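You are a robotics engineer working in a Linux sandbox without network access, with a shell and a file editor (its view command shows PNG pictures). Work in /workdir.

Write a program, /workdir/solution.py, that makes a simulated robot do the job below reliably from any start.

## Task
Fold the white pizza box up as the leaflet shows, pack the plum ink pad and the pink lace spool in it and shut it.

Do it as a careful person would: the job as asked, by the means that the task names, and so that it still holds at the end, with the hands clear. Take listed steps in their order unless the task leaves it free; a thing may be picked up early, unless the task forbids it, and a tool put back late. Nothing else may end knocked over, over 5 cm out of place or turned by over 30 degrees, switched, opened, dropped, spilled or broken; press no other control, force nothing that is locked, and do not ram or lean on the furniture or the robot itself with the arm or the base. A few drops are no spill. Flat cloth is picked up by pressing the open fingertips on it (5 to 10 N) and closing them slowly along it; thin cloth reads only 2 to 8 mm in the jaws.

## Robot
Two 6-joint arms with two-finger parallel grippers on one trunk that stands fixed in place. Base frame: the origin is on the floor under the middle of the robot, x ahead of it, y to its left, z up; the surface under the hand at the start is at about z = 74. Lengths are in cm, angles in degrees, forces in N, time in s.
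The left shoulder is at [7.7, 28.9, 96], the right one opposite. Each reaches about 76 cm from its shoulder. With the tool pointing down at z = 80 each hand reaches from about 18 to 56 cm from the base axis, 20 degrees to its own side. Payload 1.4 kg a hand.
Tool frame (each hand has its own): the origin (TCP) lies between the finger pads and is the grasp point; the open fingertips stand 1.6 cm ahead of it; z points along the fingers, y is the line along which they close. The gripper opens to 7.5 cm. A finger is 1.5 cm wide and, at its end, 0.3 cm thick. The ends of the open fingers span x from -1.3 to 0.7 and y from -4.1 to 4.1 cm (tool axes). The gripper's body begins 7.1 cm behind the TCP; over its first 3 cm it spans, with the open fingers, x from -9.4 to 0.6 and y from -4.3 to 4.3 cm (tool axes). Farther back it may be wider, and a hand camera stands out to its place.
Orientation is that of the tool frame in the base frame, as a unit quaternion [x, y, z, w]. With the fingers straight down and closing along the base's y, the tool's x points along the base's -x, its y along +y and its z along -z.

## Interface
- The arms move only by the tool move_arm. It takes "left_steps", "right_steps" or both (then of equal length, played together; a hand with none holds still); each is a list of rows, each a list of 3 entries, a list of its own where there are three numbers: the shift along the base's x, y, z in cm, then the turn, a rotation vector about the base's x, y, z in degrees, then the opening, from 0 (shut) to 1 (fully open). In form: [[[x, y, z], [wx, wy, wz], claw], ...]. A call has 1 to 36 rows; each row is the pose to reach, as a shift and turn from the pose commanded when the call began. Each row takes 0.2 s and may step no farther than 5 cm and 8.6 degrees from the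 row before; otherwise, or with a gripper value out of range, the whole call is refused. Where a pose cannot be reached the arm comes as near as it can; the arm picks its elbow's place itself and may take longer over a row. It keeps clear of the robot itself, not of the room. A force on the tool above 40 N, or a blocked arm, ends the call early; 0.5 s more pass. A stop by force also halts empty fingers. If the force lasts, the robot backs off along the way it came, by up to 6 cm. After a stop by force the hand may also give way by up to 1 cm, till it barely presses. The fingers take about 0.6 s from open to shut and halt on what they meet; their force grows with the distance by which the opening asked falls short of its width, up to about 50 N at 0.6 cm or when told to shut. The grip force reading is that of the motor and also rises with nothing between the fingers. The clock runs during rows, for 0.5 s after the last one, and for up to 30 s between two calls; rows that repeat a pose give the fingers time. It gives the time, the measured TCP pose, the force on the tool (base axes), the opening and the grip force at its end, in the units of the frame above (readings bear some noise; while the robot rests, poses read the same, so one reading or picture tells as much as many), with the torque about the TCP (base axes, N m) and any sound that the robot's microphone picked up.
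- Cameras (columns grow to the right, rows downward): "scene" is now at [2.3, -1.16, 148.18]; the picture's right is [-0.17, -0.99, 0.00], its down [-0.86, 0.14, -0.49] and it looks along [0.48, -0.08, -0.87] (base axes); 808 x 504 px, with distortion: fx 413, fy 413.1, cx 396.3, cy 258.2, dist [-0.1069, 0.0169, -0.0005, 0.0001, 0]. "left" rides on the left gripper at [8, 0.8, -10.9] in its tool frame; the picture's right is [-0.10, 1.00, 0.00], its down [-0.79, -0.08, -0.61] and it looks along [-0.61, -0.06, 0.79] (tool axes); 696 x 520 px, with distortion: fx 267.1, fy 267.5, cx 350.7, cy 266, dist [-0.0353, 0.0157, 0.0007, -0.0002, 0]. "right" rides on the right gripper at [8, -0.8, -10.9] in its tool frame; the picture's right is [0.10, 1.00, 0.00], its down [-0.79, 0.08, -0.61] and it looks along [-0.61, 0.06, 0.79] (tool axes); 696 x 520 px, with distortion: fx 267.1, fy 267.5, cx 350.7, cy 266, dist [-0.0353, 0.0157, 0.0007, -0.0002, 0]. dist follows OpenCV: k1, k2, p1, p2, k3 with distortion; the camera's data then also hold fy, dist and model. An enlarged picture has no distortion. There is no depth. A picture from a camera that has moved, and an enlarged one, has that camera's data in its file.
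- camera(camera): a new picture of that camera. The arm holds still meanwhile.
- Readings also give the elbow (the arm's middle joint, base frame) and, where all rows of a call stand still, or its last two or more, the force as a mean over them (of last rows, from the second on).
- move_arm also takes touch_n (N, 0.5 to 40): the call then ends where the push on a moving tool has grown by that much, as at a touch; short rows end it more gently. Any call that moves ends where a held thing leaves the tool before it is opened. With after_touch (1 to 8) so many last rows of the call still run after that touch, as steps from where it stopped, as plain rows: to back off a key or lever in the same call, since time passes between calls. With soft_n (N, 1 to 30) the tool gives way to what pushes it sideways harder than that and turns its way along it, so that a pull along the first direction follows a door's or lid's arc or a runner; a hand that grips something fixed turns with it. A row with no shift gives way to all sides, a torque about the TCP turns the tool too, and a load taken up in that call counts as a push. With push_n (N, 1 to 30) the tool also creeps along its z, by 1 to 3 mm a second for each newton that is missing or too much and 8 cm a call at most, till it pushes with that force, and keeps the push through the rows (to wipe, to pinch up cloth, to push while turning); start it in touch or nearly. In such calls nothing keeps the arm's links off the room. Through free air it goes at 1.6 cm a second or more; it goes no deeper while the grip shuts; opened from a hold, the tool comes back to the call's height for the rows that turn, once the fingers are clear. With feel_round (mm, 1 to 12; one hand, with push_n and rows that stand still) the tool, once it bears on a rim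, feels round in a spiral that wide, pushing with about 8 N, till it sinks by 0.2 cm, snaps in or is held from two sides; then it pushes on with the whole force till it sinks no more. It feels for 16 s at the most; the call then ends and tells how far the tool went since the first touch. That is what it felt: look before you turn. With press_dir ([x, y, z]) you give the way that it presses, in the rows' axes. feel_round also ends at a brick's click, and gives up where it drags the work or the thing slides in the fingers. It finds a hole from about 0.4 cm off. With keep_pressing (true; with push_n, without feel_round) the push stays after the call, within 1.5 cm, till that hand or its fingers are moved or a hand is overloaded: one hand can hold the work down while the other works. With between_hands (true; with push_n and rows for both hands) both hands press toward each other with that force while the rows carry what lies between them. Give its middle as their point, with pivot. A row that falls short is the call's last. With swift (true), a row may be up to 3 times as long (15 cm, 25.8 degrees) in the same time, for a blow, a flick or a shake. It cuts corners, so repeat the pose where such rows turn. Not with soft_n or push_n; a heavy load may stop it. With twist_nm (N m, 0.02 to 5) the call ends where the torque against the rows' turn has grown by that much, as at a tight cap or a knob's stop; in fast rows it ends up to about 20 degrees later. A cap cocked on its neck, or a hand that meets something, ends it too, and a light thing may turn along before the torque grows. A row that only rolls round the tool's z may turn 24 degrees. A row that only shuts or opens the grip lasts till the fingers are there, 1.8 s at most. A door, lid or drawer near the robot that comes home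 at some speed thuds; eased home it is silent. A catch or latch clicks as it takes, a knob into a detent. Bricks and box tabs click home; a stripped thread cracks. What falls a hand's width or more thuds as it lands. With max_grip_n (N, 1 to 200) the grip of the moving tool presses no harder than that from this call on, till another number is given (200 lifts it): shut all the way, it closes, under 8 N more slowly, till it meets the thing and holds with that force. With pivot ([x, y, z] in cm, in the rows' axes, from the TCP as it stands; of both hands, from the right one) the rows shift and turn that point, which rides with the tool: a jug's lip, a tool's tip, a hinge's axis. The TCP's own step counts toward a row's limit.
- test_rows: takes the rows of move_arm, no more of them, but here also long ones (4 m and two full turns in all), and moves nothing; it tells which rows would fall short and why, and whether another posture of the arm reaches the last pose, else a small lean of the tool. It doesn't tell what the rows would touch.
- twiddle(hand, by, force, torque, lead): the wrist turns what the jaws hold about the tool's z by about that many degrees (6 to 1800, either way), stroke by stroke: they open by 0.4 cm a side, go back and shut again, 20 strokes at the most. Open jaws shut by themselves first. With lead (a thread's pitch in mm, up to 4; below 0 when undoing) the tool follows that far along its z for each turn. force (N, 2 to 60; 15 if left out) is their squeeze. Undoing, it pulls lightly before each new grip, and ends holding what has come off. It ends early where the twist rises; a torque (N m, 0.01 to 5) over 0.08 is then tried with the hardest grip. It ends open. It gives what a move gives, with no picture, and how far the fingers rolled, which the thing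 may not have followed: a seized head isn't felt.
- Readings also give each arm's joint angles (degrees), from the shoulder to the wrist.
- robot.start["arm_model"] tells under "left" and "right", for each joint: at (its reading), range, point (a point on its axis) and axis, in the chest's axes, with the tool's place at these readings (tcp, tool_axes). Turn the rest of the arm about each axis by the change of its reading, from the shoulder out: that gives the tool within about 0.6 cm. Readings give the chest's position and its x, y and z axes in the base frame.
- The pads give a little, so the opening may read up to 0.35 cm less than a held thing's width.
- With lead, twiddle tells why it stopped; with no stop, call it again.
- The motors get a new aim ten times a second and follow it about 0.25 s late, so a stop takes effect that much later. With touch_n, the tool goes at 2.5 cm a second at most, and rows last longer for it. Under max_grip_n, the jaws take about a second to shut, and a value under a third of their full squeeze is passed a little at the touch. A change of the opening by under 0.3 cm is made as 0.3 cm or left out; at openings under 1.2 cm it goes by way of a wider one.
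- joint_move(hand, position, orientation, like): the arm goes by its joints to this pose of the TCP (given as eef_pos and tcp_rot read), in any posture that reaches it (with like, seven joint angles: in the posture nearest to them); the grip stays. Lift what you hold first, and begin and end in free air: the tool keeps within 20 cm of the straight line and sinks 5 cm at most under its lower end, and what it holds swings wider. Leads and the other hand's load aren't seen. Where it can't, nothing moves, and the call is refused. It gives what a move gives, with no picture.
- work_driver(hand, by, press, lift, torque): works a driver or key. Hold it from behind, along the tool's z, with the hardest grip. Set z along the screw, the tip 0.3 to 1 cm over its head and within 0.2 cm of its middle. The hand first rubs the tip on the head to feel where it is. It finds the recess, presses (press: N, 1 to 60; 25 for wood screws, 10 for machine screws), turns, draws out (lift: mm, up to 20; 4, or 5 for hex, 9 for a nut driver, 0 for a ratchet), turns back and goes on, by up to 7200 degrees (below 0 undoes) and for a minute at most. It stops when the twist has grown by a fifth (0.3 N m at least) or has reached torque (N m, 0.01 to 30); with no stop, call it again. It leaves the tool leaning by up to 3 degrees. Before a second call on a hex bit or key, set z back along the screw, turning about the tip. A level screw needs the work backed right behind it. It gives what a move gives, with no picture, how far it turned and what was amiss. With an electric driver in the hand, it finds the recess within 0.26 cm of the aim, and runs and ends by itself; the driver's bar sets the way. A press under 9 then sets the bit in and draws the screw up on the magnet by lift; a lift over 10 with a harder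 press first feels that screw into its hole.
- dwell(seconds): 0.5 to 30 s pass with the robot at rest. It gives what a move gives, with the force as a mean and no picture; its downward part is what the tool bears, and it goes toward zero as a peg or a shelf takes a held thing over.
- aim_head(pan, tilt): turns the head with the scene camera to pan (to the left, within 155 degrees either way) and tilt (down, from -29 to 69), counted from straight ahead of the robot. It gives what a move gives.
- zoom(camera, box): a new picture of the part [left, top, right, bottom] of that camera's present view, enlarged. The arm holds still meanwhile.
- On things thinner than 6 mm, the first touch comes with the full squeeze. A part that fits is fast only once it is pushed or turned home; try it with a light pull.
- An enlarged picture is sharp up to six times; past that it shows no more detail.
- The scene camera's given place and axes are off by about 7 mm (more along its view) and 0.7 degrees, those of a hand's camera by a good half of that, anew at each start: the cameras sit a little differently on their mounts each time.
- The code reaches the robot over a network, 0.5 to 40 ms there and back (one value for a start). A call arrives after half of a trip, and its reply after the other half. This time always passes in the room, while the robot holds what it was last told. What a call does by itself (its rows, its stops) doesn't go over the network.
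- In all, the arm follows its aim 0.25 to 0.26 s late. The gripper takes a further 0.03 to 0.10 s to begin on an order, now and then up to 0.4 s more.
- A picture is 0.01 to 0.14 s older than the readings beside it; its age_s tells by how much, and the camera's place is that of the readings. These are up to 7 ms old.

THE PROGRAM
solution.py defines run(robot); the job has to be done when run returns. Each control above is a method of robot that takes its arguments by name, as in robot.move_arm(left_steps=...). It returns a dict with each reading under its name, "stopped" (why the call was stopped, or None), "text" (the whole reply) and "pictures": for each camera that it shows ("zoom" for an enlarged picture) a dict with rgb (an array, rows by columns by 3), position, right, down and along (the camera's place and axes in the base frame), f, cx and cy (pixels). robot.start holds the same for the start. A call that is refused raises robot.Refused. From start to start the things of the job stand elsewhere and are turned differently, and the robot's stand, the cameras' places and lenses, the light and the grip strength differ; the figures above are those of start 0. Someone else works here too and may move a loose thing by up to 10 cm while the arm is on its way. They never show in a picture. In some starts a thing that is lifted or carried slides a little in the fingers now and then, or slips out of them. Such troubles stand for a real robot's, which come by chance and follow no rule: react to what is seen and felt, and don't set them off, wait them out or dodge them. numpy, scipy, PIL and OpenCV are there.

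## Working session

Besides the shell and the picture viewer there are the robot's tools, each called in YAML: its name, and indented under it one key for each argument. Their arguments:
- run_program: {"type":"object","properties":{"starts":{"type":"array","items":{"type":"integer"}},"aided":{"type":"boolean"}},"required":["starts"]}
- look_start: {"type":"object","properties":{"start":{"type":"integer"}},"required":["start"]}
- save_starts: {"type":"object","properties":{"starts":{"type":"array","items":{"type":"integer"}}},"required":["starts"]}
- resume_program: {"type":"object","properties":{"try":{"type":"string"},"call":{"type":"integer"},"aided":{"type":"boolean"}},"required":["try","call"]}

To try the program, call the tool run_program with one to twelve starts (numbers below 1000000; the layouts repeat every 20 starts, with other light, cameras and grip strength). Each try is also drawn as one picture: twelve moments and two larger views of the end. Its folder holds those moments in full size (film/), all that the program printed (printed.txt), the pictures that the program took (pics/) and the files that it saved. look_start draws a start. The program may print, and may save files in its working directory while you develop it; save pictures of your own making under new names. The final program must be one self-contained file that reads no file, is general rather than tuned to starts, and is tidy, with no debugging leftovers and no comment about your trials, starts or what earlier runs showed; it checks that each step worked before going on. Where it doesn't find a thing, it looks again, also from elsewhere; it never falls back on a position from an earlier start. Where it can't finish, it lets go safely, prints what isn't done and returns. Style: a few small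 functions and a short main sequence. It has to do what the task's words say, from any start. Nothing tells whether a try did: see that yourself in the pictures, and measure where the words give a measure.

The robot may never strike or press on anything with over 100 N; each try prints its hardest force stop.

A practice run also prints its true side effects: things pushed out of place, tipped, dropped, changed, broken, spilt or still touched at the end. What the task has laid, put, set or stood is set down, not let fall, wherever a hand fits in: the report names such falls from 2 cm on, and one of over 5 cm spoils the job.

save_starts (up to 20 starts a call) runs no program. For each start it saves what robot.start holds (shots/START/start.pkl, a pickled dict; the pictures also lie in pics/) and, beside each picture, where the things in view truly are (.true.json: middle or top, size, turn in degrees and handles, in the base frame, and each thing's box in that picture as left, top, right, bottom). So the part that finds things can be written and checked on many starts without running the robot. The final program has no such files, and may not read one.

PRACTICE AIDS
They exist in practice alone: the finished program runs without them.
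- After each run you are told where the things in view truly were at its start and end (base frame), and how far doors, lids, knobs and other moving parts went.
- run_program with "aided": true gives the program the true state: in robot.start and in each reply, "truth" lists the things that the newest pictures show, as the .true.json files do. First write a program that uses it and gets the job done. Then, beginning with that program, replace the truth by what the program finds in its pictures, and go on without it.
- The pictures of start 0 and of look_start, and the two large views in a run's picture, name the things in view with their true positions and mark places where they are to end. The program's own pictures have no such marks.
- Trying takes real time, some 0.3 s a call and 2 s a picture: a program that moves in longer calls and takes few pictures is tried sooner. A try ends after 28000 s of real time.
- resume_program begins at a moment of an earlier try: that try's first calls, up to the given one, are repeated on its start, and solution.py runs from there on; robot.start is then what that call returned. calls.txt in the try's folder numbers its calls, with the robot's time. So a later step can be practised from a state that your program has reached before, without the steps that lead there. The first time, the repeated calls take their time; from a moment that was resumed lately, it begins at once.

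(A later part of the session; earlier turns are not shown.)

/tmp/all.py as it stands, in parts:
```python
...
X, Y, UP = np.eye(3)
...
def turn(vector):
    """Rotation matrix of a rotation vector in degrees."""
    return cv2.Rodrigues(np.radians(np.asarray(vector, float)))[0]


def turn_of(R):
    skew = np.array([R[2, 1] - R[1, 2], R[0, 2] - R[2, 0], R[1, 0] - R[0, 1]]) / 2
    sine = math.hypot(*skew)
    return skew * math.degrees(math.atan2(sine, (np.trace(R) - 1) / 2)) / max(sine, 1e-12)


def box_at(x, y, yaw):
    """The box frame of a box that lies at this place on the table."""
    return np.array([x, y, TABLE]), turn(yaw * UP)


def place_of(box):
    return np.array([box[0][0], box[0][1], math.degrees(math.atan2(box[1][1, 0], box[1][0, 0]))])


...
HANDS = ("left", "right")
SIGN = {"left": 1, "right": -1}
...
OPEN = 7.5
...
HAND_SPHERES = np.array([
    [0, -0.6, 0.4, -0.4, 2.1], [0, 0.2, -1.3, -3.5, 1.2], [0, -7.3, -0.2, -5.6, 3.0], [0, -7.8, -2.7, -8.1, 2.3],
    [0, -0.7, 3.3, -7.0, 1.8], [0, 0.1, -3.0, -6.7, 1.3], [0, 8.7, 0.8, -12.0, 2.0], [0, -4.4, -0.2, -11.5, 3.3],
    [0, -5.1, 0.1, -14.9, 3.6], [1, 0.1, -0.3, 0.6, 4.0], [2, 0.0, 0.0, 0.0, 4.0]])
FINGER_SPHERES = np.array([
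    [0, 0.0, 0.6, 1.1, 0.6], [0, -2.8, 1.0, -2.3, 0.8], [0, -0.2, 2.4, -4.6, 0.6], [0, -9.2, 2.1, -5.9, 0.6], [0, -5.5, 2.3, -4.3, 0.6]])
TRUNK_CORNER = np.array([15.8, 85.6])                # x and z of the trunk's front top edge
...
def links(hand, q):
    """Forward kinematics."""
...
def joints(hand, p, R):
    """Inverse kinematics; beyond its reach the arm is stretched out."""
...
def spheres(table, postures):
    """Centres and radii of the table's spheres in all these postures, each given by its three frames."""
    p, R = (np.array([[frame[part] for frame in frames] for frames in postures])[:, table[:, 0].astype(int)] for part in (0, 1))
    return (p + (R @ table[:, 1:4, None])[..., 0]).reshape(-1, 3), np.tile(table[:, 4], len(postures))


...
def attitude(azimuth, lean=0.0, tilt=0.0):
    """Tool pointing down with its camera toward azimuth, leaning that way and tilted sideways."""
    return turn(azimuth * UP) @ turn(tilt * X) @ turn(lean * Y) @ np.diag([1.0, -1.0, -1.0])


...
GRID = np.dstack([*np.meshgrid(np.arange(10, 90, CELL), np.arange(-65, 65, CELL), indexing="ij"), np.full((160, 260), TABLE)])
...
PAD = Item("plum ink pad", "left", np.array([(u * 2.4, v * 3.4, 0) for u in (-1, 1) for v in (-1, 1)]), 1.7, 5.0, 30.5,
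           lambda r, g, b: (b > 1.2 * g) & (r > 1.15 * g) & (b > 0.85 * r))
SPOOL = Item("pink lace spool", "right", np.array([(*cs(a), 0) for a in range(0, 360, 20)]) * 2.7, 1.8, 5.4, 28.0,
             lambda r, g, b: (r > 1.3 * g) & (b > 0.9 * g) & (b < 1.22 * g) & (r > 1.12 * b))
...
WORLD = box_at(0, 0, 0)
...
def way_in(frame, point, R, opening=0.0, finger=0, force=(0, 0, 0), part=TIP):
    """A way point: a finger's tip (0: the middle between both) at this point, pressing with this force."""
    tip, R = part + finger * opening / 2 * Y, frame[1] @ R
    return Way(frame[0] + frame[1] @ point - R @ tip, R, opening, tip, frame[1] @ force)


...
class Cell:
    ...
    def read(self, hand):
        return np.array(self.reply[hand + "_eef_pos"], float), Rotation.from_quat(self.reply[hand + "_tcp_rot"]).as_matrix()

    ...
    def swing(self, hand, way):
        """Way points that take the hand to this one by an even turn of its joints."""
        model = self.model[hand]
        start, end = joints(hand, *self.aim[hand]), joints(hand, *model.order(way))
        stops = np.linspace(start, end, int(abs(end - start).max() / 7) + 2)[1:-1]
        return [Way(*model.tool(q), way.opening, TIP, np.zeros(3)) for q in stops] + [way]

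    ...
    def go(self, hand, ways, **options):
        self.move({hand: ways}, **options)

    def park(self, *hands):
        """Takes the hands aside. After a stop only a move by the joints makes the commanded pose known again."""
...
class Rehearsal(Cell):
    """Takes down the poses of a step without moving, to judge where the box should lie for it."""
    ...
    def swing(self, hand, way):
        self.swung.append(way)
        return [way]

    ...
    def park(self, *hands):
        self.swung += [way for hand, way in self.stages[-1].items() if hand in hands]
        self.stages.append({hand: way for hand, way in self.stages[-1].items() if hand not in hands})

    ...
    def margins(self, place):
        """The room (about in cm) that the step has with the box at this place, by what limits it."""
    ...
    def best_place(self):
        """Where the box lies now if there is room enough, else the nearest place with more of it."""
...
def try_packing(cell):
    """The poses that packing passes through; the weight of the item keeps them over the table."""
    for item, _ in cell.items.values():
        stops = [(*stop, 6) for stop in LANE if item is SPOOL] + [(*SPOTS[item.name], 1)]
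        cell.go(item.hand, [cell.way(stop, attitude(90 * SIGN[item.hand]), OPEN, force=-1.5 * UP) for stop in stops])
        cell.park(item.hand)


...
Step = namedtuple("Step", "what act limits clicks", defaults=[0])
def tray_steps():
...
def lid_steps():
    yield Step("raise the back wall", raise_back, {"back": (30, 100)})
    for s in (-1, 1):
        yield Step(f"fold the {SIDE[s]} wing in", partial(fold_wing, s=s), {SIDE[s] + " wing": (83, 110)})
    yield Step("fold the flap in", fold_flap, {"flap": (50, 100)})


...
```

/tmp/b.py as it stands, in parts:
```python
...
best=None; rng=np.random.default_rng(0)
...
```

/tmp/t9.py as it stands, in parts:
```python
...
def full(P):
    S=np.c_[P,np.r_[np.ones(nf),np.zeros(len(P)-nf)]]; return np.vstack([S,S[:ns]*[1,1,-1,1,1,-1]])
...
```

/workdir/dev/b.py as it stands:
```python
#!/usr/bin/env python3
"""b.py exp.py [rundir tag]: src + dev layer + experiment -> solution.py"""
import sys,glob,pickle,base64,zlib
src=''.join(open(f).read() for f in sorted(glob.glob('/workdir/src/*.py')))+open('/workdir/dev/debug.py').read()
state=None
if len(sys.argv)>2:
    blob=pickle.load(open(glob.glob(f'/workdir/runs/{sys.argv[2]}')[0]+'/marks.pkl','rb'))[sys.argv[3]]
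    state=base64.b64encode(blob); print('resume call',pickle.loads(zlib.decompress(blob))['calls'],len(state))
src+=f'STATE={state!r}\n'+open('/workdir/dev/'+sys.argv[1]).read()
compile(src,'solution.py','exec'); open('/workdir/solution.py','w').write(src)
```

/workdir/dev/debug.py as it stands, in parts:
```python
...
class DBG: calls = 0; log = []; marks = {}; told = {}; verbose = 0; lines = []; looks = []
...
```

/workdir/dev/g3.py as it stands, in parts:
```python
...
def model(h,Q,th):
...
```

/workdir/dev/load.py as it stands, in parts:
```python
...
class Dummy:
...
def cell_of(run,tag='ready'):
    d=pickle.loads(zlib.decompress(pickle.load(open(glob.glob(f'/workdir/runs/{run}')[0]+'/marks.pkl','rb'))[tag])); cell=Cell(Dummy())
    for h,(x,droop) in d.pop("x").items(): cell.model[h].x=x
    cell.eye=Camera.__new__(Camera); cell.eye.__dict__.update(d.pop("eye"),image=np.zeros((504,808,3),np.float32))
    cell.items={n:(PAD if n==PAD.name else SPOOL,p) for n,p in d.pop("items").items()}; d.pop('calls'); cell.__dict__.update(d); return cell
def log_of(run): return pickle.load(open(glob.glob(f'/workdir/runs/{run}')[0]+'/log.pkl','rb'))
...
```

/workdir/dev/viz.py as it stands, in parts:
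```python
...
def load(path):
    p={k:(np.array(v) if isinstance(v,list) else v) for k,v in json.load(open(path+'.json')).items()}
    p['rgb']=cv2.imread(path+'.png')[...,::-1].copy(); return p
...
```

```bash
cd /workdir && for s in 25 26 27; do echo "--- $s"; grep "==\|Stopped\|STOP" runs/090_start$s/trace.txt | grep -v "left the tool" | cut -c1-130; done
```

```text
--- 25
== find the flat box #0-7
== measure the left arm #7-37
== measure the right arm #37-67
== move the plum ink pad out of the way #67-68
== move the pink lace spool out of the way #68-69
#97 lift_edge<crease_side STOP stopped in row 4 (right hand): the force on the tool passed its limit at 40 N (the readings are fro
Stopped: stopped in row 4 (right hand): the force on the tool passed 
== crease the near side #69-104 at [40. 7. 9.] near=11/9
== crease the far side #104-124 at [40. 7. 8.] far=11
== bend the far side #124-153 at [40. 8. 8.] far=57/58
== stand the far side up #153-175 at [40. 8. 8.] far=94/95
== stand the near side up #175-197 at [40. 8. 9.] near=94/94
== fold the far front ear in #197-215 at [40. 8. 9.] ffe=92/90
== fold the near front ear in #215-232 at [40. 8. 9.] nfe=91/90
== fold the far back ear in #232-256 at [40. 6. 1.] fbe=91
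== fold the near back ear in #256-272 at [40. 6. 1.] nbe=90
== lift the front #272-312 at [40. 6. 0.] front=0/0 inner=15/7
== raise the front wall #312-327 at [41. 6. -0.] front=48/52 front=48/52 front=48/52 inner=24/8
Stopped: the hand is not where it should be
#336 back_off<withdraw STOP ['left hand out of reach, approached as far as the arm can: row 8 (row 8: joint 4 at its end (1 is at 
Stopped: out of reach
== lock the inner wall #327-370 at [41. 6. 0.] front=90/89
== raise the back wall #370-385 at [41. 6. 0.] back=40/42
== fold the near wing in #385-396 at [46. 11. -6.] nw=90/90
== fold the far wing in #396-407 at [42. 11. -13.] fw=90
== fold the flap in #407-417 at [40. 8. -6.] flap=59
== pack the plum ink pad #417-436
== pack the pink lace spool #436-453
== shut the lid #453-469 at [43. 7. 2.] back=88 back=88 lid=94/95
--- 26
== find the flat box #0-7
== measure the left arm #7-37
== measure the right arm #37-67
== move the plum ink pad out of the way #67-68
== move the pink lace spool out of the way #68-69
== crease the near side #69-115 at [44. 12. 9.] near=10/9
== crease the far side #115-135 at [44. 12. 8.] far=10/11
== bend the far side #135-188 at [40. 6. -8.] far=60
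== stand the far side up #188-210 at [40. 6. -8.] far=94
== stand the near side up #210-231 at [40. 6. -8.] near=93/93
== fold the far front ear in #231-247 at [40. 6. -8.] ffe=91/90
== fold the near front ear in #247-262 at [40. 6. -8.] nfe=91/90
== fold the far back ear in #262-287 at [40. 5. -6.] fbe=91
== fold the near back ear in #287-302 at [40. 5. -6.] nbe=90/89
== lift the front #302-338 at [40. 5. -7.] front=0/-0 inner=12/5
== raise the front wall #338-352 at [40. 5. -6.] front=49/52 front=49/52 front=49/52 inner=21/7
Stopped: the hand is not where it should be
== lock the inner wall #352-389 at [41. 5. -7.] front=90/89
== raise the back wall #389-404 at [41. 5. -7.] back=44/42
== fold the near wing in #404-415 at [46. 13. -6.] nw=90/90
== fold the far wing in #415-426 at [42. 11. -14.] fw=90
== fold the flap in #426-436 at [44. 12. 1.] flap=62
== pack the plum ink pad #436-458
== pack the pink lace spool #458-475
== shut the lid #475-500 at [41. 7. 5.] back=88 back=88 lid=103/95
--- 27
== find the flat box #0-7
== measure the left arm #7-37
== measure the right arm #37-67
== move the plum ink pad out of the way #67-68
== move the pink lace spool out of the way #68-69
== crease the near side #69-88 at [39. 9. 11.] near=7/9
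== crease the far side #88-121 at [39. 10. 9.] far=18/19
== bend the far side #121-134 at [39. 10. 9.] far=52/53
== stand the far side up #134-156 at [39. 10. 9.] far=94/94
== stand the near side up #156-178 at [39. 10. 9.] near=92/93
== fold the far front ear in #178-194 at [39. 10. 9.] ffe=90/90
== fold the near front ear in #194-210 at [39. 10. 9.] nfe=92/90
== fold the far back ear in #210-234 at [37. 7. 1.] fbe=90
== fold the near back ear in #234-250 at [37. 7. 2.] nbe=90
== lift the front #250-284 at [37. 7. 1.] front=0/1 inner=30/3
== raise the front wall #284-306 at [39. 7. 1.] front=48/52 front=48/52 front=48/52 inner=41/3
== lock the inner wall #306-341 at [38. 6. 3.] front=90/89
== raise the back wall #341-356 at [38. 7. 3.] back=42/42
== fold the near wing in #356-367 at [44. 11. -5.] nw=88/89
== fold the far wing in #367-378 at [41. 10. -14.] fw=89
== fold the flap in #378-388 at [40. 7. -4.] flap=58
== pack the plum ink pad #388-404
== pack the pink lace spool #404-421
== shut the lid #421-437 at [41. 7. -3.] back=88 back=88 lid=96/95
```

View /workdir/runs/090_start25/film.png

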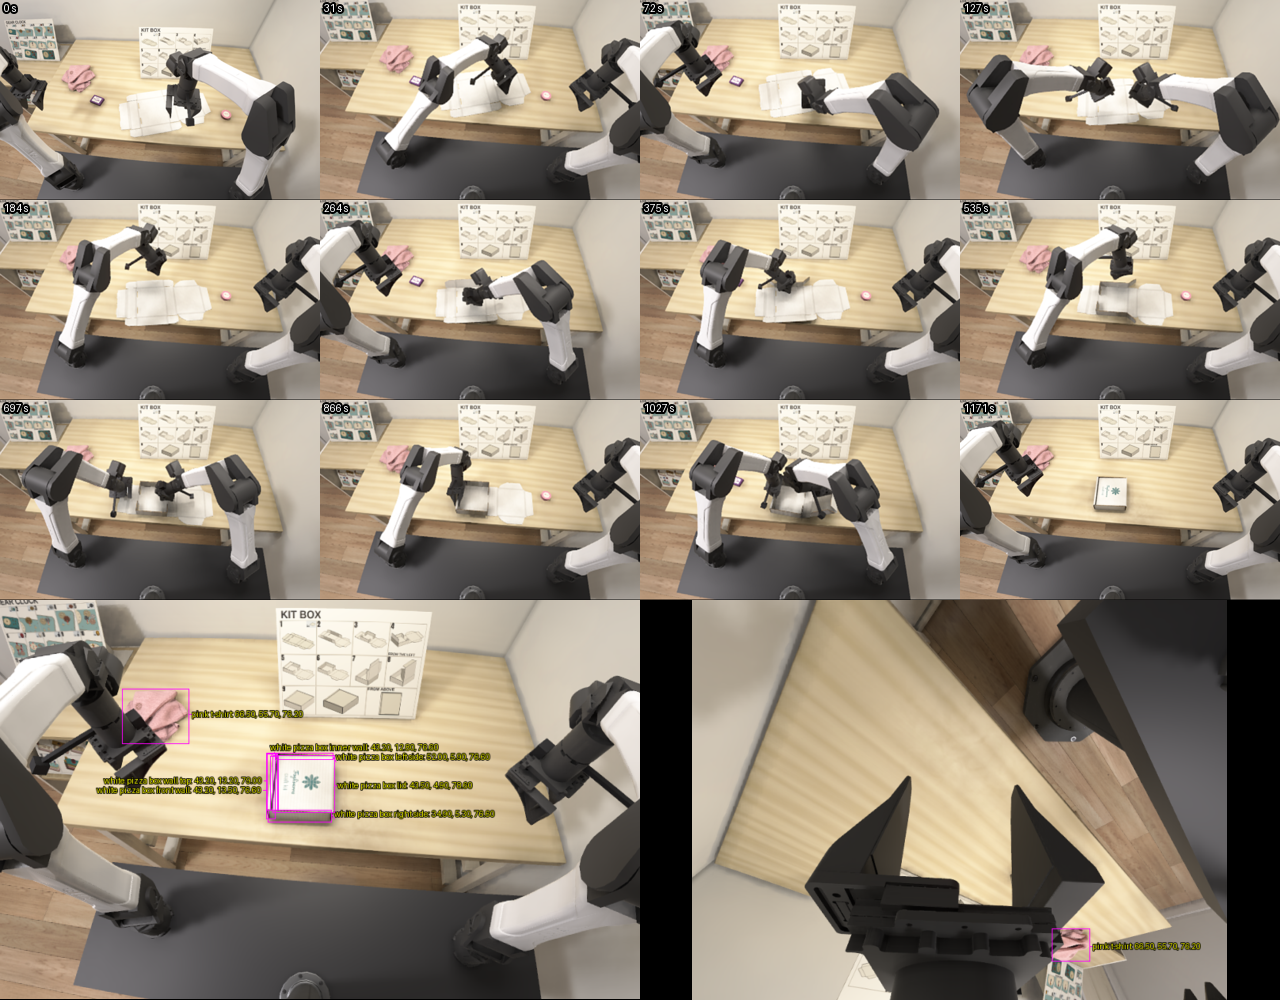

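```bash
cd /workdir && cat dev/why.py; cat > /tmp/t2.py <<'E'
exec(open('/workdir/dev/load.py').read())
run='090_start21'; cell=cell_of(run,'crease the near side')
log,_=log_of(run)
r=[x for x in log if x[0]==101][0]; cell.reply={**cell.reply,**r[4]}
R=Rehearsal(cell,partial(crease_side,s=1,attempt=0))
print(place_of(cell.box),{k:round(v,2) for k,v in R.margins(place_of(cell.box)).items()})
b=R.best_place(); print(b,{k:round(v,2) for k,v in R.margins(b).items()})
for p in ([35,2,15],[36,4,10],[37,6,5],[36,6,0],[35,3,22]): print(p,{k:round(v,2) for k,v in R.margins(np.array(p,float)).items()})
for n in (106,118,130,142):
    r=[x for x in log if x[0]==n][0]
    print([l for l in r[4]['text'].split('\n') if 'reach' in l]); print(r[3]['right'][0],r[4]['right_eef_pos'],r[4]['right_joint angles'])
    q=joints('right',*r[3]['right']); c,rad=spheres(HAND_SPHERES,[links('right',q).frames]); beyond=c[:,::2]-TRUNK_CORNER
    print((np.hypot(*np.maximum(beyond, 0).T) + np.minimum(beyond.max(1), 0) - rad).round(1))
print(cell.model['right'].x.round(1))
E
python3 /tmp/t2.py; ls dev
```

```text
"""why.py pick x y yaw [models]: the stages with least arm-arm / trunk room"""
exec(open('/workdir/dev/room.py').read())
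def why(pick,place,which,n=2):
    cell=cell_of('088_start21',TAG); cell.items={}
    for st,ang in states():
        if not re.search(pick,st.what): continue
        print(st.what)
        for key,model in models(which).items():
            cell.model=model; cell.angles=dict(ang); cell.clicks=2*(ang['front']>85); cell.box=box_at(*place); r=Rehearsal(cell,partial(st.act,attempt=0)); rows=[]; tr=[]
            loc=lambda w:(cell.box[1].T@(w.p+w.R@w.tip-cell.box[0])).round(1)
            for i,stage in enumerate(r.stages):
                S={}
                for h,w in stage.items():
                    f={k:[] for k in ('table','joints','trunk','things')}; sw=any(w is o for o in r.swung); S[h]=r.judge(h,w,sw,f); tr.append((f['trunk'][0],i,h,loc(w),sw))
                if len(S)==2:
                    for k,(a,b) in enumerate(zip(S['left'],S['right'])):
                        D=cdist(a[0],b[0])-a[1][:,None]-b[1]; ia,ib=np.unravel_index(D.argmin(),D.shape)
                        rows.append((D.min()-.7,i,'told true'.split()[k],divmod(ia,24),divmod(ib,24),loc(stage['left']),loc(stage['right'])))
            for x in sorted(rows,key=lambda x:x[0])[:n]: print('  ',key,f'{x[0]:.1f}',x[1],x[2],*[tuple(map(int,y)) for y in x[3:5]],*x[5:])
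            x=min(tr,key=lambda x:x[0]); print('      trunk',f'{x[0]:.1f}',*x[1:])
if sys.argv[0].endswith('why.py'): why(sys.argv[1],np.array(sys.argv[2:5],float),sys.argv[5] if len(sys.argv)>5 else '21,23,26')
[33.34  0.2  22.48] {'table': np.float64(2.0), 'things': np.float64(1.66), 'joints': np.float64(2.55), 'trunk': np.float64(1.92), 'arms': np.float64(5.11)}
[33.34  0.2  22.48] {'table': np.float64(2.0), 'things': np.float64(1.66), 'joints': np.float64(2.55), 'trunk': np.float64(1.92), 'arms': np.float64(5.11)}
[35, 2, 15] {'table': np.float64(2.0), 'things': np.float64(2.52), 'joints': np.float64(2.79), 'trunk': np.float64(2.47), 'arms': np.float64(4.82)}
[36, 4, 10] {'table': np.float64(2.0), 'things': np.float64(2.11), 'joints': np.float64(3.27), 'trunk': np.float64(2.45), 'arms': np.float64(4.24)}
[37, 6, 5] {'table': np.float64(2.0), 'things': np.float64(1.04), 'joints': np.float64(3.92), 'trunk': np.float64(2.52), 'arms': np.float64(3.7)}
[36, 6, 0] {'table': np.float64(2.0), 'things': np.float64(1.92), 'joints': np.float64(3.72), 'trunk': np.float64(0.69), 'arms': np.float64(3.5)}
[35, 3, 22] {'table': np.float64(2.0), 'things': np.float64(-0.58), 'joints': np.float64(3.48), 'trunk': np.float64(3.52), 'arms': np.float64(5.12)}
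["right hand out of reach, approached as far as the arm can: row 20 (row 20: the arm would meet the robot's body; short by 0.8 cm and 0.0 degrees)"]
[ 29.08 -42.78  97.74] [22.89, -8.73, 80.2] [38.4, 5.2, 0.0, 148.8, 7.6, 54.9, -69.6]
[16.3 19.8 22.9 26.8 20.5 22.9 22.9 25.6 28.3 29.6 35.6]
["right hand out of reach, approached as far as the arm can: row 20 (row 20: the arm would meet the robot's body; short by 0.4 cm and 0.0 degrees)"]
[ 29.08 -42.78  97.74] [22.97, -8.59, 79.98] [38.6, 6.3, 0.0, 148.3, 7.3, 55.0, -69.9]
[16.3 19.8 22.9 26.8 20.5 22.9 22.9 25.6 28.3 29.6 35.6]
["right hand out of reach, approached as far as the arm can: row 21 (row 21: the arm would meet the robot's body; short by 1.5 cm and 0.0 degrees)"]
[ 29.08 -42.78  97.74] [23.61, -8.76, 78.67] [37.2, 10.3, 0.0, 148.2, 4.3, 54.4, -71.2]
[16.3 19.8 22.9 26.8 20.5 22.9 22.9 25.6 28.3 29.6 35.6]
["right hand out of reach, approached as far as the arm can: row 21 (row 21: the arm would meet the robot's body; short by 1.7 cm and 0.0 degrees)"]
[ 29.08 -42.78  97.74] [23.54, -8.8, 78.88] [37.4, 9.5, 0.0, 148.2, 5.0, 54.7, -71.3]
[16.3 19.8 22.9 26.8 20.5 22.9 22.9 25.6 28.3 29.6 35.6]
[ 2.1  0.9 -0.2  0.4 -1.2 -0.1  0.5  0.   1.3 -0.5 -0.2  0.3  0.6  0.9 -0.8 -0.6  0.2  0.6  0.1  0.2 -0.2]
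ang.py
b.py
body.npz
boxm.py
build.sh
cal.py
chk.py
coll.npy
collfit.py
debug.py
e1.py
e10.py
e11.py
e12.py
e13.py
e14.py
e15.py
e16.py
e17.py
e18.py
e19.py
e2.py
e20.py
e21.py
e22.py
e23.py
e24.py
e25.py
e26.py
e27.py
e28.py
e29.py
e3.py
e30.py
e31.py
e32.py
e33.py
e34.py
e35.py
e36.py
e37.py
e38.py
e39.py
e4.py
e40.py
e41.py
e42.py
e43.py
e5.py
e6.py
e7.py
e8.py
e9.py
errm.py
evalfit.py
evalitem.py
flatfit.py
fmap.py
g3.py
kin.py
last.py
load.py
mk.py
mot.py
reach.py
rig.py
room.py
steps.py
sub.py
swings.py
tr.sh
viz.py
wd.py
why.py
x1.py
x2.py
x3.py
x4.py
x5.py
x6.py
```

```bash
cd /workdir && cat > /tmp/t2.py <<'E'
exec(open('/workdir/dev/load.py').read())
d=np.load('dev/body.npz'); print({k:(d[k].shape) for k in d})
log,_=log_of('090_start21')
for n in (106,118,130,142):
    r=[x for x in log if x[0]==n][0][4]
    p,R=np.array(r['right_eef_pos']),Rotation.from_quat(r['right_tcp_rot']).as_matrix()
    q=joints('right',p,R); c,rad=spheres(HAND_SPHERES,[links('right',q).frames]); beyond=c[:,::2]-TRUNK_CORNER
    print((np.hypot(*np.maximum(beyond, 0).T) + np.minimum(beyond.max(1), 0) - rad).round(1))
    for pt in ((-9.4,4.3,-5.3),(-9.4,-4.3,-5.3),(-9.4,4.3,-10),(-9.4,-4.3,-10),(-9.4,5.5,-5.3),(0,4.3,-7),(0,-4.3,-7),(0,4,0),(0,-4,0)): print(pt,(p+R@pt).round(1),end=' ')
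    print()
print(json.dumps(Dummy.start['arm_model'])[:1500])
E
python3 /tmp/t2.py; grep -l body.npz dev/*.py; cat dev/collfit.py | head -60
```

```text
{'s': (11, 5), 'plate': (3,)}
[ 4.5  7.7  3.6  7.8  3.1  9.6  9.3  6.5  8.4  9.6 14.4]
(-9.4, 4.3, -5.3) [16.5 -6.9 89.7] (-9.4, -4.3, -5.3) [24.4 -3.8 90.6] (-9.4, 4.3, -10) [17.2 -9.8 93.4] (-9.4, -4.3, -10) [25.1 -6.6 94.3] (-9.4, 5.5, -5.3) [15.4 -7.4 89.6] (0, 4.3, -7) [ 20.  -14.6  85.2] (0, -4.3, -7) [ 28.  -11.4  86.1] (0, 4, 0) [ 19.2 -10.2  79.8] (0, -4, 0) [26.6 -7.3 80.6] 
[ 4.6  7.8  3.5  7.7  3.2  9.7  9.4  6.5  8.3  9.6 14.3]
(-9.4, 4.3, -5.3) [16.5 -6.8 89.5] (-9.4, -4.3, -5.3) [24.4 -3.6 90.4] (-9.4, 4.3, -10) [17.3 -9.7 93.1] (-9.4, -4.3, -10) [25.2 -6.5 94. ] (-9.4, 5.5, -5.3) [15.4 -7.3 89.4] (0, 4.3, -7) [ 20.1 -14.5  85. ] (0, -4.3, -7) [ 28.1 -11.2  85.9] (0, 4, 0) [ 19.3 -10.1  79.6] (0, -4, 0) [26.7 -7.1 80.4] 
[ 5.2  8.4  3.6  7.6  3.8 10.4 10.1  6.3  7.8  9.  13.3]
(-9.4, 4.3, -5.3) [17.2 -7.  88.2] (-9.4, -4.3, -5.3) [25.1 -3.8 89.1] (-9.4, 4.3, -10) [18.  -9.9 91.8] (-9.4, -4.3, -10) [25.9 -6.7 92.7] (-9.4, 5.5, -5.3) [16.1 -7.5 88.1] (0, 4.3, -7) [ 20.8 -14.6  83.7] (0, -4.3, -7) [ 28.7 -11.4  84.5] (0, 4, 0) [ 19.9 -10.2  78.3] (0, -4, 0) [27.3 -7.3 79.1] 
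[ 5.1  8.4  3.6  7.6  3.8 10.3 10.   6.3  7.9  9.1 13.5]
(-9.4, 4.3, -5.3) [17.1 -7.  88.4] (-9.4, -4.3, -5.3) [25.  -3.8 89.3] (-9.4, 4.3, -10) [17.8 -9.9 92. ] (-9.4, -4.3, -10) [25.7 -6.7 92.9] (-9.4, 5.5, -5.3) [16.  -7.5 88.2] (0, 4.3, -7) [ 20.7 -14.7  83.9] (0, -4.3, -7) [ 28.6 -11.4  84.8] (0, 4, 0) [ 19.9 -10.3  78.5] (0, -4, 0) [27.2 -7.3 79.3] 
{"left": {"at": [20.67, 20.02, 0.0, 87.05, 72.52, 90.33, 20.5], "range": [[-148.0, 173.0], [-88.0, 118.0], [0.0, 0.0], [2.0, 175.0], [-88.0, 88.0], [2.0, 178.0], [-118.0, 118.0]], "point": [[6.0, 30.0, -4.09], [7.87, 29.29, 0.0], [7.87, 29.29, 0.0], [16.33, 26.1, 24.8], [39.89, 17.21, 23.35], [43.63, 15.8, 15.97], [39.97, 17.21, 12.42]], "axis": [[0.0, 0.0, -1.0], [0.353, 0.9356, 0.0], [0.0, 0.0, 0.0], [0.353, 0.9356, 0.0], [0.353, 0.9356, 0.0], [0.9356, -0.353, 0.007], [-0.0086, -0.0029, 1.0]], "slides": [false, false, false, false, false, false, false], "tcp": [35.68, 17.26, -0.72], "tool_axes": [[-1.0, 0.0029, -0.0086], [0.0029, 1.0, 0.0029], [0.0086, 0.0029, -1.0]]}, "right": {"at": [32.57, 18.57, 0.0, 89.05, 72.16, 90.26, 32.29], "range": [[-148.0, 173.0], [-88.0, 118.0], [0.0, 0.0], [2.0, 175.0], [-88.0, 88.0], [2.0, 178.0], [-118.0, 118.0]], "point": [[6.0, -30.0, -4.09], [7.68, -28.92, 0.0], [7.68, -28.92, 0.0], [14.77, -24.39, 25.03], [35.98, -10.85, 23.33], [39.33, -8.71, 15.94], [36.02, -10.84, 12.4]], "axis": [[0.0, 0.0, 1.0], [-0.5384, 0.8427, 0.0], [0.0, 0.0, 0.0], [-0.5384, 0.8427, 0.0], [-0.5384, 0.8427, 0.0], [-0.8427, -0.5384, -0.0039], [0.0057, -0.0017, -1.0]], "slides": [false, false, false, false, false, false, false], "tcp": [31.7, -10.88, -0.73], "tool_axes": [[-1.0, -0.0049, -0.0057], [-0.0049, 1.0, -0.0017], [0.0057, -0.0017, -1.0]]}}
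dev/chk.py
exec(open('/workdir/dev/load.py').read())
def F(h,p,R):
    L=links(h,joints(h,p,R)); return np.array([np.column_stack([f[1],f[0]]) for f in L.frames])
data=[]  # kind (0 boundary, 1 clear), framesA, framesB, opA, opB, tag
def add(tag,W,other,hw,P,ww,text):
    m=re.search(r'row (\d+): ([^;]*); short by ([\d.]+)',text); B=F(OTHER[W],*other); n=len(P)
    if m:
        k=int(m[1])-1; n=k
        if k<1: return
        if 'other arm' in m[2]:
            d=P[k][0]-P[k-1][0]; s=min(float(m[3]),np.linalg.norm(d))
            data.append((0,F(W,P[k][0]-unit(d)*s*0.6,P[k][1]),B,ww,hw,tag)); n=k-3
    for j in range(n-1,-1,-5): data.append((1,F(W,*P[j]),B,ww,hw,tag))
for other,cl,P,claw,text in pickle.load(open('/workdir/runs/025_start17/coll.pkl','rb')): add('old','left',other,cl*7.5,P,7.5,text)
for what,W,aim,read,hw,P,ww,text in pickle.load(open('/workdir/runs/086_start26/coll.pkl','rb')): add(what,W,read if 'read' in sys.argv else aim,hw,P,ww,text)
kind=np.array([d[0] for d in data]); A=np.array([d[1] for d in data]); B=np.array([d[2] for d in data]); oa=np.array([d[3] for d in data]); ob=np.array([d[4] for d in data]); tags=np.array([d[5] for d in data])
def world(S,Fr,op):
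    loc=S[None,:,1:4]+np.zeros((len(Fr),1,3)); loc[:,:,1]+=S[None,:,5]*op[:,None]/2
    M=Fr[:,S[:,0].astype(int)]; return np.einsum('nsij,nsj->nsi',M[...,:3],loc)+M[...,3],M
def gaps(S,jac=False):
    (a,Ma),(b,Mb)=world(S,A,oa),world(S,B,ob)
    D=np.sqrt(np.maximum((a**2).sum(2)[:,:,None]+(b**2).sum(2)[:,None]-2*a@b.transpose(0,2,1),1e-9))-S[:,4][:,None]-S[:,4]
    k=D.reshape(len(D),-1).argmin(1); i,j=k//len(S),k%len(S); n=np.arange(len(D)); g=D[n,i,j]
    if not jac: return g,i,j
    u=a[n,i]-b[n,j]; u/=np.linalg.norm(u,axis=1)[:,None]+1e-6; J=np.zeros((len(D),len(S),4))
    J[n,i,:3]+=np.einsum('nij,ni->nj',Ma[n,i,:,:3],u); J[n,j,:3]-=np.einsum('nij,ni->nj',Mb[n,j,:,:3],u); J[n,i,3]-=1; J[n,j,3]-=1
    return g,J.reshape(len(D),-1)
def fit(S,it=40):
    S=S.copy(); S0=S.copy()
    for t in range(it):
        g,J=gaps(S,True); r=np.where(kind==0,g,np.minimum(g,0)); w=(r!=0)/(1+(r/0.8)**2)**0.5*np.where(tags=='old',0.5,1)*np.where(kind==0,1,0.4)
        H=J.T@(J*w[:,None])+(0.05+2*0.9**t)*np.eye(J.shape[1]); S[:,1:5]-=0.7*np.linalg.solve(H,J.T@(w*r)+0.05*(S-S0)[:,1:5].ravel()).reshape(-1,4); S[:,4]=np.maximum(S[:,4],0.1)
    g=gaps(S)[0]; r=np.where(kind==0,g,np.minimum(g,0)); return S,np.sum(np.log1p((r/0.6)**2)*np.where(kind==0,1,.4))
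def report(S):
    g=gaps(S)[0]
    for t in dict.fromkeys(tags):
        b=g[(tags==t)&(kind==0)]; c=g[(tags==t)&(kind==1)]; print('  ',t[:26].ljust(27),len(b),np.percentile(b,(0,10,50,90,100)).round(1) if len(b) else '','clear min',c.min().round(1))
if __name__=='__main__':
    base=np.c_[ARM_SPHERES,np.zeros(len(ARM_SPHERES))]
    print('old, no fingers'); report(base)
    fin=np.vstack([np.c_[FINGER_SPHERES*[1,1,s,1,1],np.full(4,s)] for s in (1,-1)])
    for name,S in (('fixed',np.vstack([base,np.c_[fin[:,:5]+np.outer(fin[:,5],[0,0,1.5,0,0]),np.zeros(8)]])),('moving',np.vstack([base,fin]))):
        S,c=fit(S); print(name,c); report(S); print(S.round(1).tolist()); np.save(f'/tmp/{name}.npy',S)
```

```bash
cd /workdir && cat dev/x6.py; cat dev/room.py; python3 -c "
import numpy as np
d=np.load('dev/body.npz'); print(d['s'].round(1),d['plate'])"
```

```text
def experiment(cell):
    rng=np.random.default_rng(0); out=[]; DBG.verbose=-1
    def fing(op): return np.vstack([(FINGER_SPHERES + [0, 0, op / 2, 0, 0]) * [1, 1, side, 1, 1] for side in (1, -1)])
    def solid(h,p,R,op): return spheres(np.vstack([ARM_SPHERES,fing(op)]),links(h,joints(h,p,R)).frames)
    def gap(a,b):
        D=np.linalg.norm(a[0][:,None]-b[0],axis=2)-a[1][:,None]-b[1]; i,j=np.unravel_index(D.argmin(),D.shape); return D.min(),unit(b[0][j]-a[0][i])
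    cell.distances=np.full(GRID.shape[:2],50.0); cell.park(*HANDS)
    angles=dict(cell.angles)
    for st in [*tray_steps(),*lid_steps()]:
        cell.angles=dict(angles)
        for k in range(5):
            cell.box=box_at(*(np.array([40,6,0])+rng.uniform(-1,1,3)*[4,9,15]))
            r=Rehearsal(cell,partial(st.act,attempt=0)); cands=[]
            for stage in r.stages:
                if len(stage)==2:
                    P={h:(cell.model[h].order(w)[0]+4*UP,cell.model[h].order(w)[1],w.opening) for h,w in stage.items()}
                    cands.append((gap(solid('left',*P['left']),solid('right',*P['right']))[0],len(cands),P,list(stage)[0]))
            cands=[c for c in sorted(cands) if c[0]<5.5][:6]
            if not cands: continue
            H=cands[0][3]; W=OTHER[H]; p,R,op=cands[0][2][H]
            try:
                cell.go(W,[parked(W)._replace(opening=cands[0][2][W][2])]*4)
                way=Way(*cell.model[H].tool(joints(H,p,R)),op,TIP,np.zeros(3))
                cell.go(H,cell.swing(H,way._replace(p=way.p+6*UP))+[way]*3)
            except Stopped:
                withdraw(cell); continue
            held=solid(H,*cell.aim[H],op)
            for i in range(12):
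                p,R,_=cands[i%len(cands)][2][W]
                if i>=2: p=p+rng.normal(0,1.5,3); R=turn(rng.normal(0,6,3))@R
                g,d=gap(solid(W,p,R,cell.width(W)),held)
                P=[(p+d*s,R) for s in g+np.linspace(-4.5,4,35)]
                rows=[[(a-cell.aim[W][0]).tolist(),turn_of(b@cell.aim[W][1].T).tolist(),min(cell.opening[W]/OPEN,1)] for a,b in P]
                try: text=cell.robot.test_rows(**{W+'_steps':rows})['text']
                except cell.robot.Refused as e: text='REFUSED '+str(e)
                out.append((st.what,W,cell.aim[H],cell.read(H),cell.width(H),P,cell.width(W),text))
            try: cell.go(H,[way._replace(p=way.p+6*UP)]); cell.park(H)
            except Stopped: withdraw(cell)
        angles=r.angles
    pickle.dump(out,open('coll.pkl','wb')); print(len(out))
"""room.py pick [room] [models]: best places and margins of the steps in the hard rooms"""
__name__='x'
exec(open('/workdir/dev/load.py').read())
TAG='move the pink lace spool out of the way'
def models(which='21,22,23,24,26,28'):
    runs={'21':('088_start21',TAG),'22':('058_start22','ready'),'23':('084_start23',TAG),'24':('083_start24',TAG),'26':('088_start26',TAG),'28':('058_start28','ready')}
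    return {k:cell_of(*runs[k]).model for k in which.split(',')}
def rooms():
    c=cell_of('088_start26',TAG); c.items={}; yield 'far table',c,(51.3,12.8,11)
    c=cell_of('088_start21',TAG); c.items={}; yield 'near leaflet',c,(33,0,22)
    c=cell_of('084_start23',TAG); c.items={}; yield 'layout 3',c,(33,-2,7)
def show(pick='.',only='',which='21,26'):
    S=states()
    for name,cell,start in rooms():
        if only not in name: continue
        out={}
        for key,model in models(which).items():
            cell.model=model; p=np.array(start,float)
            for st,ang in S:
                if not re.search(pick,st.what): continue
                cell.angles=dict(ang); cell.clicks=2*(ang['front']>85); cell.box=box_at(*p)
                r=Rehearsal(cell,partial(st.act,attempt=0)); q=r.best_place(); m=r.margins(q)
                out.setdefault(st.what,[]).append(((' '.join(f'{v:.0f}' for v in q) if abs(q-p).max()>.01 else '=')+' '+' '.join(f'{k[:2]}{v:.1f}' for k,v in m.items() if v<1.2)).ljust(27)); p=q
        print(name,which)
        for k,v in out.items(): print('  ',k[:22].ljust(23),'|'.join(v))
if len(sys.argv)>1 and sys.argv[0].endswith('room.py'): show(*sys.argv[1:])
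[[  0.   -0.6   0.4  -0.4   2.1]
 [  0.    0.2  -1.3  -3.5   1.2]
 [  0.   -7.3  -0.2  -5.6   3. ]
 [  0.   -7.8  -2.7  -8.1   2.3]
 [  0.   -0.7   3.3  -7.    1.8]
 [  0.    0.1  -3.   -6.7   1.3]
 [  0.    8.7   0.8 -12.    2. ]
 [  0.   -4.4  -0.2 -11.5   3.3]
 [  0.   -5.1   0.1 -14.9   3.6]
 [  1.    0.1  -0.3   0.6   4. ]
 [  2.    0.   -0.   -0.    4. ]] [15.82817265 85.56933183 16.        ]
```

```bash
cd /workdir && cat > dev/x7.py <<'E'
def experiment(cell):
    rng=np.random.default_rng(0); out=[]; DBG.verbose=-1
    cell.distances=np.full(GRID.shape[:2],50.0); cell.park(*HANDS); cands=[]; angles=dict(cell.angles); cell.items={}
    acts=[(st.what,partial(st.act,attempt=0)) for st in [*tray_steps(),*lid_steps(),Step('shut',shut,{})]]
    def packing(c):
        c.items={i.name:(i,np.array([0,0,0.])) for i in (PAD,SPOOL)}; try_packing(c)
    for what,act in acts+[('pack',packing)]:
        for k in range(10):
            cell.angles=dict(angles); cell.clicks=2*(angles['front']>85)
            cell.box=box_at(*(np.array([40,6,0])+rng.uniform(-1,1,3)*[0,10,24]))
            r=Rehearsal(cell,act); best=[]
            for stage in r.stages:
                for h,w in stage.items():
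                    c,rad=spheres(HAND_SPHERES,[links(h,joints(h,w.p,w.R)).frames]); low=c[:,2]-rad<90
                    if low.any(): best.append(((c[:,0]-rad)[low].min()+rng.normal(0,.7),len(best),h,w))
            x,_,h,w=min(best)
            if x<31: cands.append((h,round(w.opening/2.5)*2.5,what,x,w))
        angles=r.angles
    cell.clicks=0; print(len(cands))
    for h in HANDS:
        for op in (0,2.5,5,7.5):
            mine=[c for c in cands if c[:2]==(h,op)]
            if not mine: continue
            way=way_in(WORLD,(40,12*SIGN[h],14),attitude(120*SIGN[h],10),op)
            cell.go(h,cell.swing(h,way)+[way]*4)
            for _,_,what,x,w in mine:
                for dz in (rng.uniform(-2,1),rng.uniform(1,5)):
                    R=turn(rng.normal(0,3,3))@w.R; p=w.p+dz*UP+(23-x)*X
                    q0,q1=joints(h,*cell.aim[h]),joints(h,p+4*X,R)
                    P=[links(h,q)[:2] for q in np.linspace(q0,q1,8)[1:]]+[(p-s*X,R) for s in np.linspace(0,12,25)]
                    rows=[[(a-cell.aim[h][0]).tolist(),turn_of(b@cell.aim[h][1].T).tolist(),op/OPEN] for a,b in P]
                    try: text=cell.robot.test_rows(**{h+'_steps':rows})['text']
                    except cell.robot.Refused as e: text='REFUSED '+str(e)
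                    out.append((what,h,P,op,text))
        cell.park(h)
    pickle.dump(out,open('body.pkl','wb')); print(len(out))
E
python3 dev/b.py x7.py 090_start21 "move the pink lace spool out of the way"
```

```text
resume call 81 80880
```

```bash
cd /workdir && python3 dev/b.py x7.py
```

```text
(no output)
```

run_program:
  starts: [21]
  aided: true

```text
start 21: the program ran to its end; ended at 36 s after 385 calls; force stops 0; side effects: none; picture: runs/091_start21/film.png
truly, at the start (base frame, cm): white pizza box middle [31.8, -0.9, 74.1], turned -158.0 degrees; plum ink pad middle [32.3, 28.0, 74.8], turned -97.0 degrees; white pizza box inside top [31.9, -1.1, 74.3], turned -158.0 degrees; pink lace spool middle [35.2, -39.3, 74.9], turned -55.0 degrees; white pizza box wall top middle [27.0, 11.2, 74.1], turned to -0.0 degrees (shut 90.0, open 0.0); white pizza box front wall middle [28.0, 8.6, 74.1], turned to -0.0 degrees (shut 90.0, open 0.0); white pizza box inner wall middle [25.9, 13.7, 74.1], turned to 0.0 degrees (shut 90.0, open 0.0); white pizza box left front ear middle [38.2, 12.9, 74.1], turned to -0.0 degrees (shut 90.0, open 0.0); white pizza box right lid wing middle [30.1, -23.7, 74.1], turned to 0.0 degrees (shut 90.0, open 0.0); white pizza box lid middle [39.3, -19.6, 74.1], turned to 0.0 degrees (shut 90.0, open 0.0); white pizza box right back ear middle [25.4, -14.6, 74.1], turned to 0.0 degrees (shut 90.0, open 0.0); white pizza box left side middle [42.1, 3.2, 74.1], turned to 0.0 degrees (shut 90.0, open 0.0); white pizza box lid flap middle [42.8, -28.3, 74.1], turned to 0.0 degrees (shut 90.0, open 0.0); white pizza box back wall middle [35.7, -10.5, 74.1], turned to -0.0 degrees (shut 90.0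, open 0.0); white pizza box right front ear middle [17.6, 4.7, 74.1], turned to -0.0 degrees (shut 90.0, open 0.0); white pizza box left lid wing middle [48.7, -16.2, 74.1], turned to 0.0 degrees (shut 90.0, open 0.0)
truly, at the end (base frame, cm): white pizza box middle [31.8, -0.9, 74.1], turned -158.0 degrees; plum ink pad middle [32.3, 28.0, 74.8], turned -97.0 degrees; white pizza box inside top [31.9, -1.1, 74.3], turned -158.0 degrees; pink lace spool middle [35.2, -39.3, 74.9], turned -55.0 degrees; white pizza box lid flap middle [42.8, -28.3, 74.1], turned to 0.0 degrees (shut 90.0, open 0.0); white pizza box right lid wing middle [30.1, -23.7, 74.1], turned to 0.0 degrees (shut 90.0, open 0.0); pink t-shirt middle [51.5, 45.7, 76.2], its own corners (two of the hem, then the upper outer ends) [[53.8, 40.6, 74.3], [50.9, 46.1, 74.2], [57.7, 48.9, 74.1], [40.0, 41.3, 74.1]], the middle of its top edge [48.0, 50.2, 74.2], 22% lying open; white pizza box lid middle [39.3, -19.6, 74.1], turned to 0.0 degrees (shut 90.0, open 0.0); white pizza box right back ear middle [25.4, -14.6, 74.1], turned to 0.0 degrees (shut 90.0, open 0.0); white pizza box inner wall middle [25.9, 13.7, 74.1], turned to 0.0 degrees (shut 90.0, open 0.0); white pizza box left front ear middle [38.2, 12.9, 74.1], turned to -0.0 degrees (shut 90.0, open 0.0); white pizza box left lid wing middle [48.7, -16.2, 74.1], turned to 0.0 degrees (shut 90.0, open 0.0); white pizza box wall top middle [27.0, 11.2, 74.1], turned to -0.0 degrees (shut 90.0, open 0.0); white pizza box back wall middle [35.7, -10.5, 74.1], turned to -0.0 degrees (shut 90.0, open 0.0); white pizza box front wall middle [28.0, 8.6, 74.1], turned to -0.0 degrees (shut 90.0, open 0.0); white pizza box right side middle [21.5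, -5.1, 74.1], turned to 0.0 degrees (shut 90.0, open 0.0)
truly, parts that move: white pizza box wall top turns from 90 (shut) to 0 (open) degrees: -0 at the start, -0 to -0 on the way, -0 at the end; white pizza box front wall turns from 90 (shut) to 0 (open) degrees: -0 at the start, -0 to -0 on the way, -0 at the end; white pizza box inner wall turns from 90 (shut) to 0 (open) degrees: 0 at the start, 0 to 0 on the way, 0 at the end; white pizza box left front ear turns from 90 (shut) to 0 (open) degrees: -0 at the start, -0 to -0 on the way, -0 at the end; white pizza box right lid wing turns from 90 (shut) to 0 (open) degrees: 0 at the start, 0 to 0 on the way, 0 at the end; white pizza box lid turns from 90 (shut) to 0 (open) degrees: 0 at the start, 0 to 0 on the way, 0 at the end; white pizza box right back ear turns from 90 (shut) to 0 (open) degrees: 0 at the start, 0 to 0 on the way, 0 at the end; white pizza box left side turns from 90 (shut) to 0 (open) degrees: 0 at the start, 0 to 0 on the way, 0 at the end
186
372
```

```bash
cd /workdir && cat > dev/bodyfit.py <<'E'
exec(open('/workdir/dev/load.py').read())
from collections import Counter
D=pickle.load(open('/workdir/runs/091_start21/body.pkl','rb')); B=[]; why=Counter()
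for what,h,P,op,text in D:
    m=re.search(r'row (\d+): ([^;]*); short by ([\d.]+)',text)
    why[m[2][:40] if m else text[:30]]+=1
    if m and 'body' in m[2] and int(m[1])>8:
        k=int(m[1])-1; p=P[k][0]+0.25*X; B.append((what,h,op,p,P[k][1]))
def gaps(S,corner,b):
    fr=links(b[1],joints(b[1],b[3],b[4])).frames
    c,rad=spheres(S,[fr]); beyond=c[:,::2]-corner
    return np.hypot(*np.maximum(beyond, 0).T) + np.minimum(beyond.max(1), 0) - rad,c
def fing(op): return np.vstack([(FINGER_SPHERES + [0, 0, op / 2, 0, 0]) * [1, 1, side, 1, 1] for side in (1, -1)])
if __name__=='__main__':
    print(why,len(B))
    for w in dict.fromkeys((b[0],b[1],b[2]) for b in B):
        g=np.array([gaps(HAND_SPHERES,TRUNK_CORNER,b)[0].min() for b in B if b[:3]==w]); print(w,len(g),np.percentile(g,(0,25,50,75,100)).round(1))
    print(D[5][4][:400])
E
python3 dev/bodyfit.py
```

```text
Counter({"the arm would meet the robot's body": 221, 'every row is in reach': 130, 'joint 6 at its end (1 is at the shoulder': 18, 'joint 4 at its end (1 is at the shoulder': 3}) 221
('fold the far front ear in', 'left', 0) 8 [-0.5 -0.4 -0.1 -0.1  0. ]
('fold the near back ear in', 'left', 0) 2 [-0.4 -0.3 -0.3 -0.3 -0.2]
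('raise the back wall', 'left', 0) 4 [-0.6 -0.6 -0.5 -0.4 -0.3]
('shut', 'left', 0) 5 [-0.5 -0.3 -0.1 -0.1 -0. ]
('lift the front', 'left', 5) 8 [-0.5 -0.4 -0.2 -0.   0.1]
('raise the front wall', 'left', 5) 3 [-0.5 -0.4 -0.3 -0.2 -0.2]
('lock the inner wall', 'left', 5) 4 [-0.3 -0.2 -0.1  0.   0.1]
('fold the near wing in', 'left', 5) 1 [-0.6 -0.6 -0.6 -0.6 -0.6]
('fold the far wing in', 'left', 5) 6 [-0.7 -0.7 -0.6 -0.3 -0.1]
('fold the flap in', 'left', 5) 1 [-0.5 -0.5 -0.5 -0.5 -0.5]
('fold the near front ear in', 'left', 7.5) 8 [0.7 1.8 1.9 2.1 2.3]
('crease the near side', 'right', 0) 19 [-1.7 -1.2 -0.4  0.1  2. ]
('bend the far side', 'right', 0) 12 [-1.8 -1.1 -0.7  0.2  1.5]
('stand the far side up', 'right', 0) 20 [-1.6 -0.7 -0.5  0.6  2.1]
('bend the near side', 'right', 0) 18 [-1.9 -1.5 -1.1 -0.6  0.4]
('stand the near side up', 'right', 0) 16 [-1.9 -1.3 -1.  -0.7 -0.1]
('fold the far front ear in', 'right', 0) 2 [-0.9 -0.9 -0.9 -0.8 -0.8]
('fold the near front ear in', 'right', 0) 2 [-2.  -1.9 -1.9 -1.8 -1.7]
('fold the far back ear in', 'right', 0) 7 [-0.7 -0.4 -0.3  0.3  0.4]
('raise the front wall', 'right', 0) 8 [-1.  -0.9 -0.8 -0.6 -0.5]
('lock the inner wall', 'right', 0) 12 [-1.2 -1.1 -0.9 -0.7 -0.6]
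('raise the back wall', 'right', 0) 4 [-0.3 -0.2 -0.   0.3  0.9]
('crease the far side', 'right', 5) 18 [-0.8  0.4  1.1  1.4  2.9]
('fold the near back ear in', 'right', 7.5) 4 [1.8 1.9 2.  2.3 2.9]
('fold the near wing in', 'right', 7.5) 3 [2.6 2.6 2.7 2.7 2.7]
('shut', 'right', 7.5) 6 [-0.2 -0.1  0.2  0.9  1.3]
('pack', 'right', 7.5) 20 [2.  2.3 2.5 2.8 3.9]
left hand would fall short: row 23, 24, 25, 26, 27, 28, 29, 30, 31, 32 (row 23: the arm would meet the robot's body; short by 0.7 cm and 0.0 degrees; no clear posture reaches the last pose from here; it does with the tool turned by [-12.0, 7.0, -6.0] degrees about the base axes)
```

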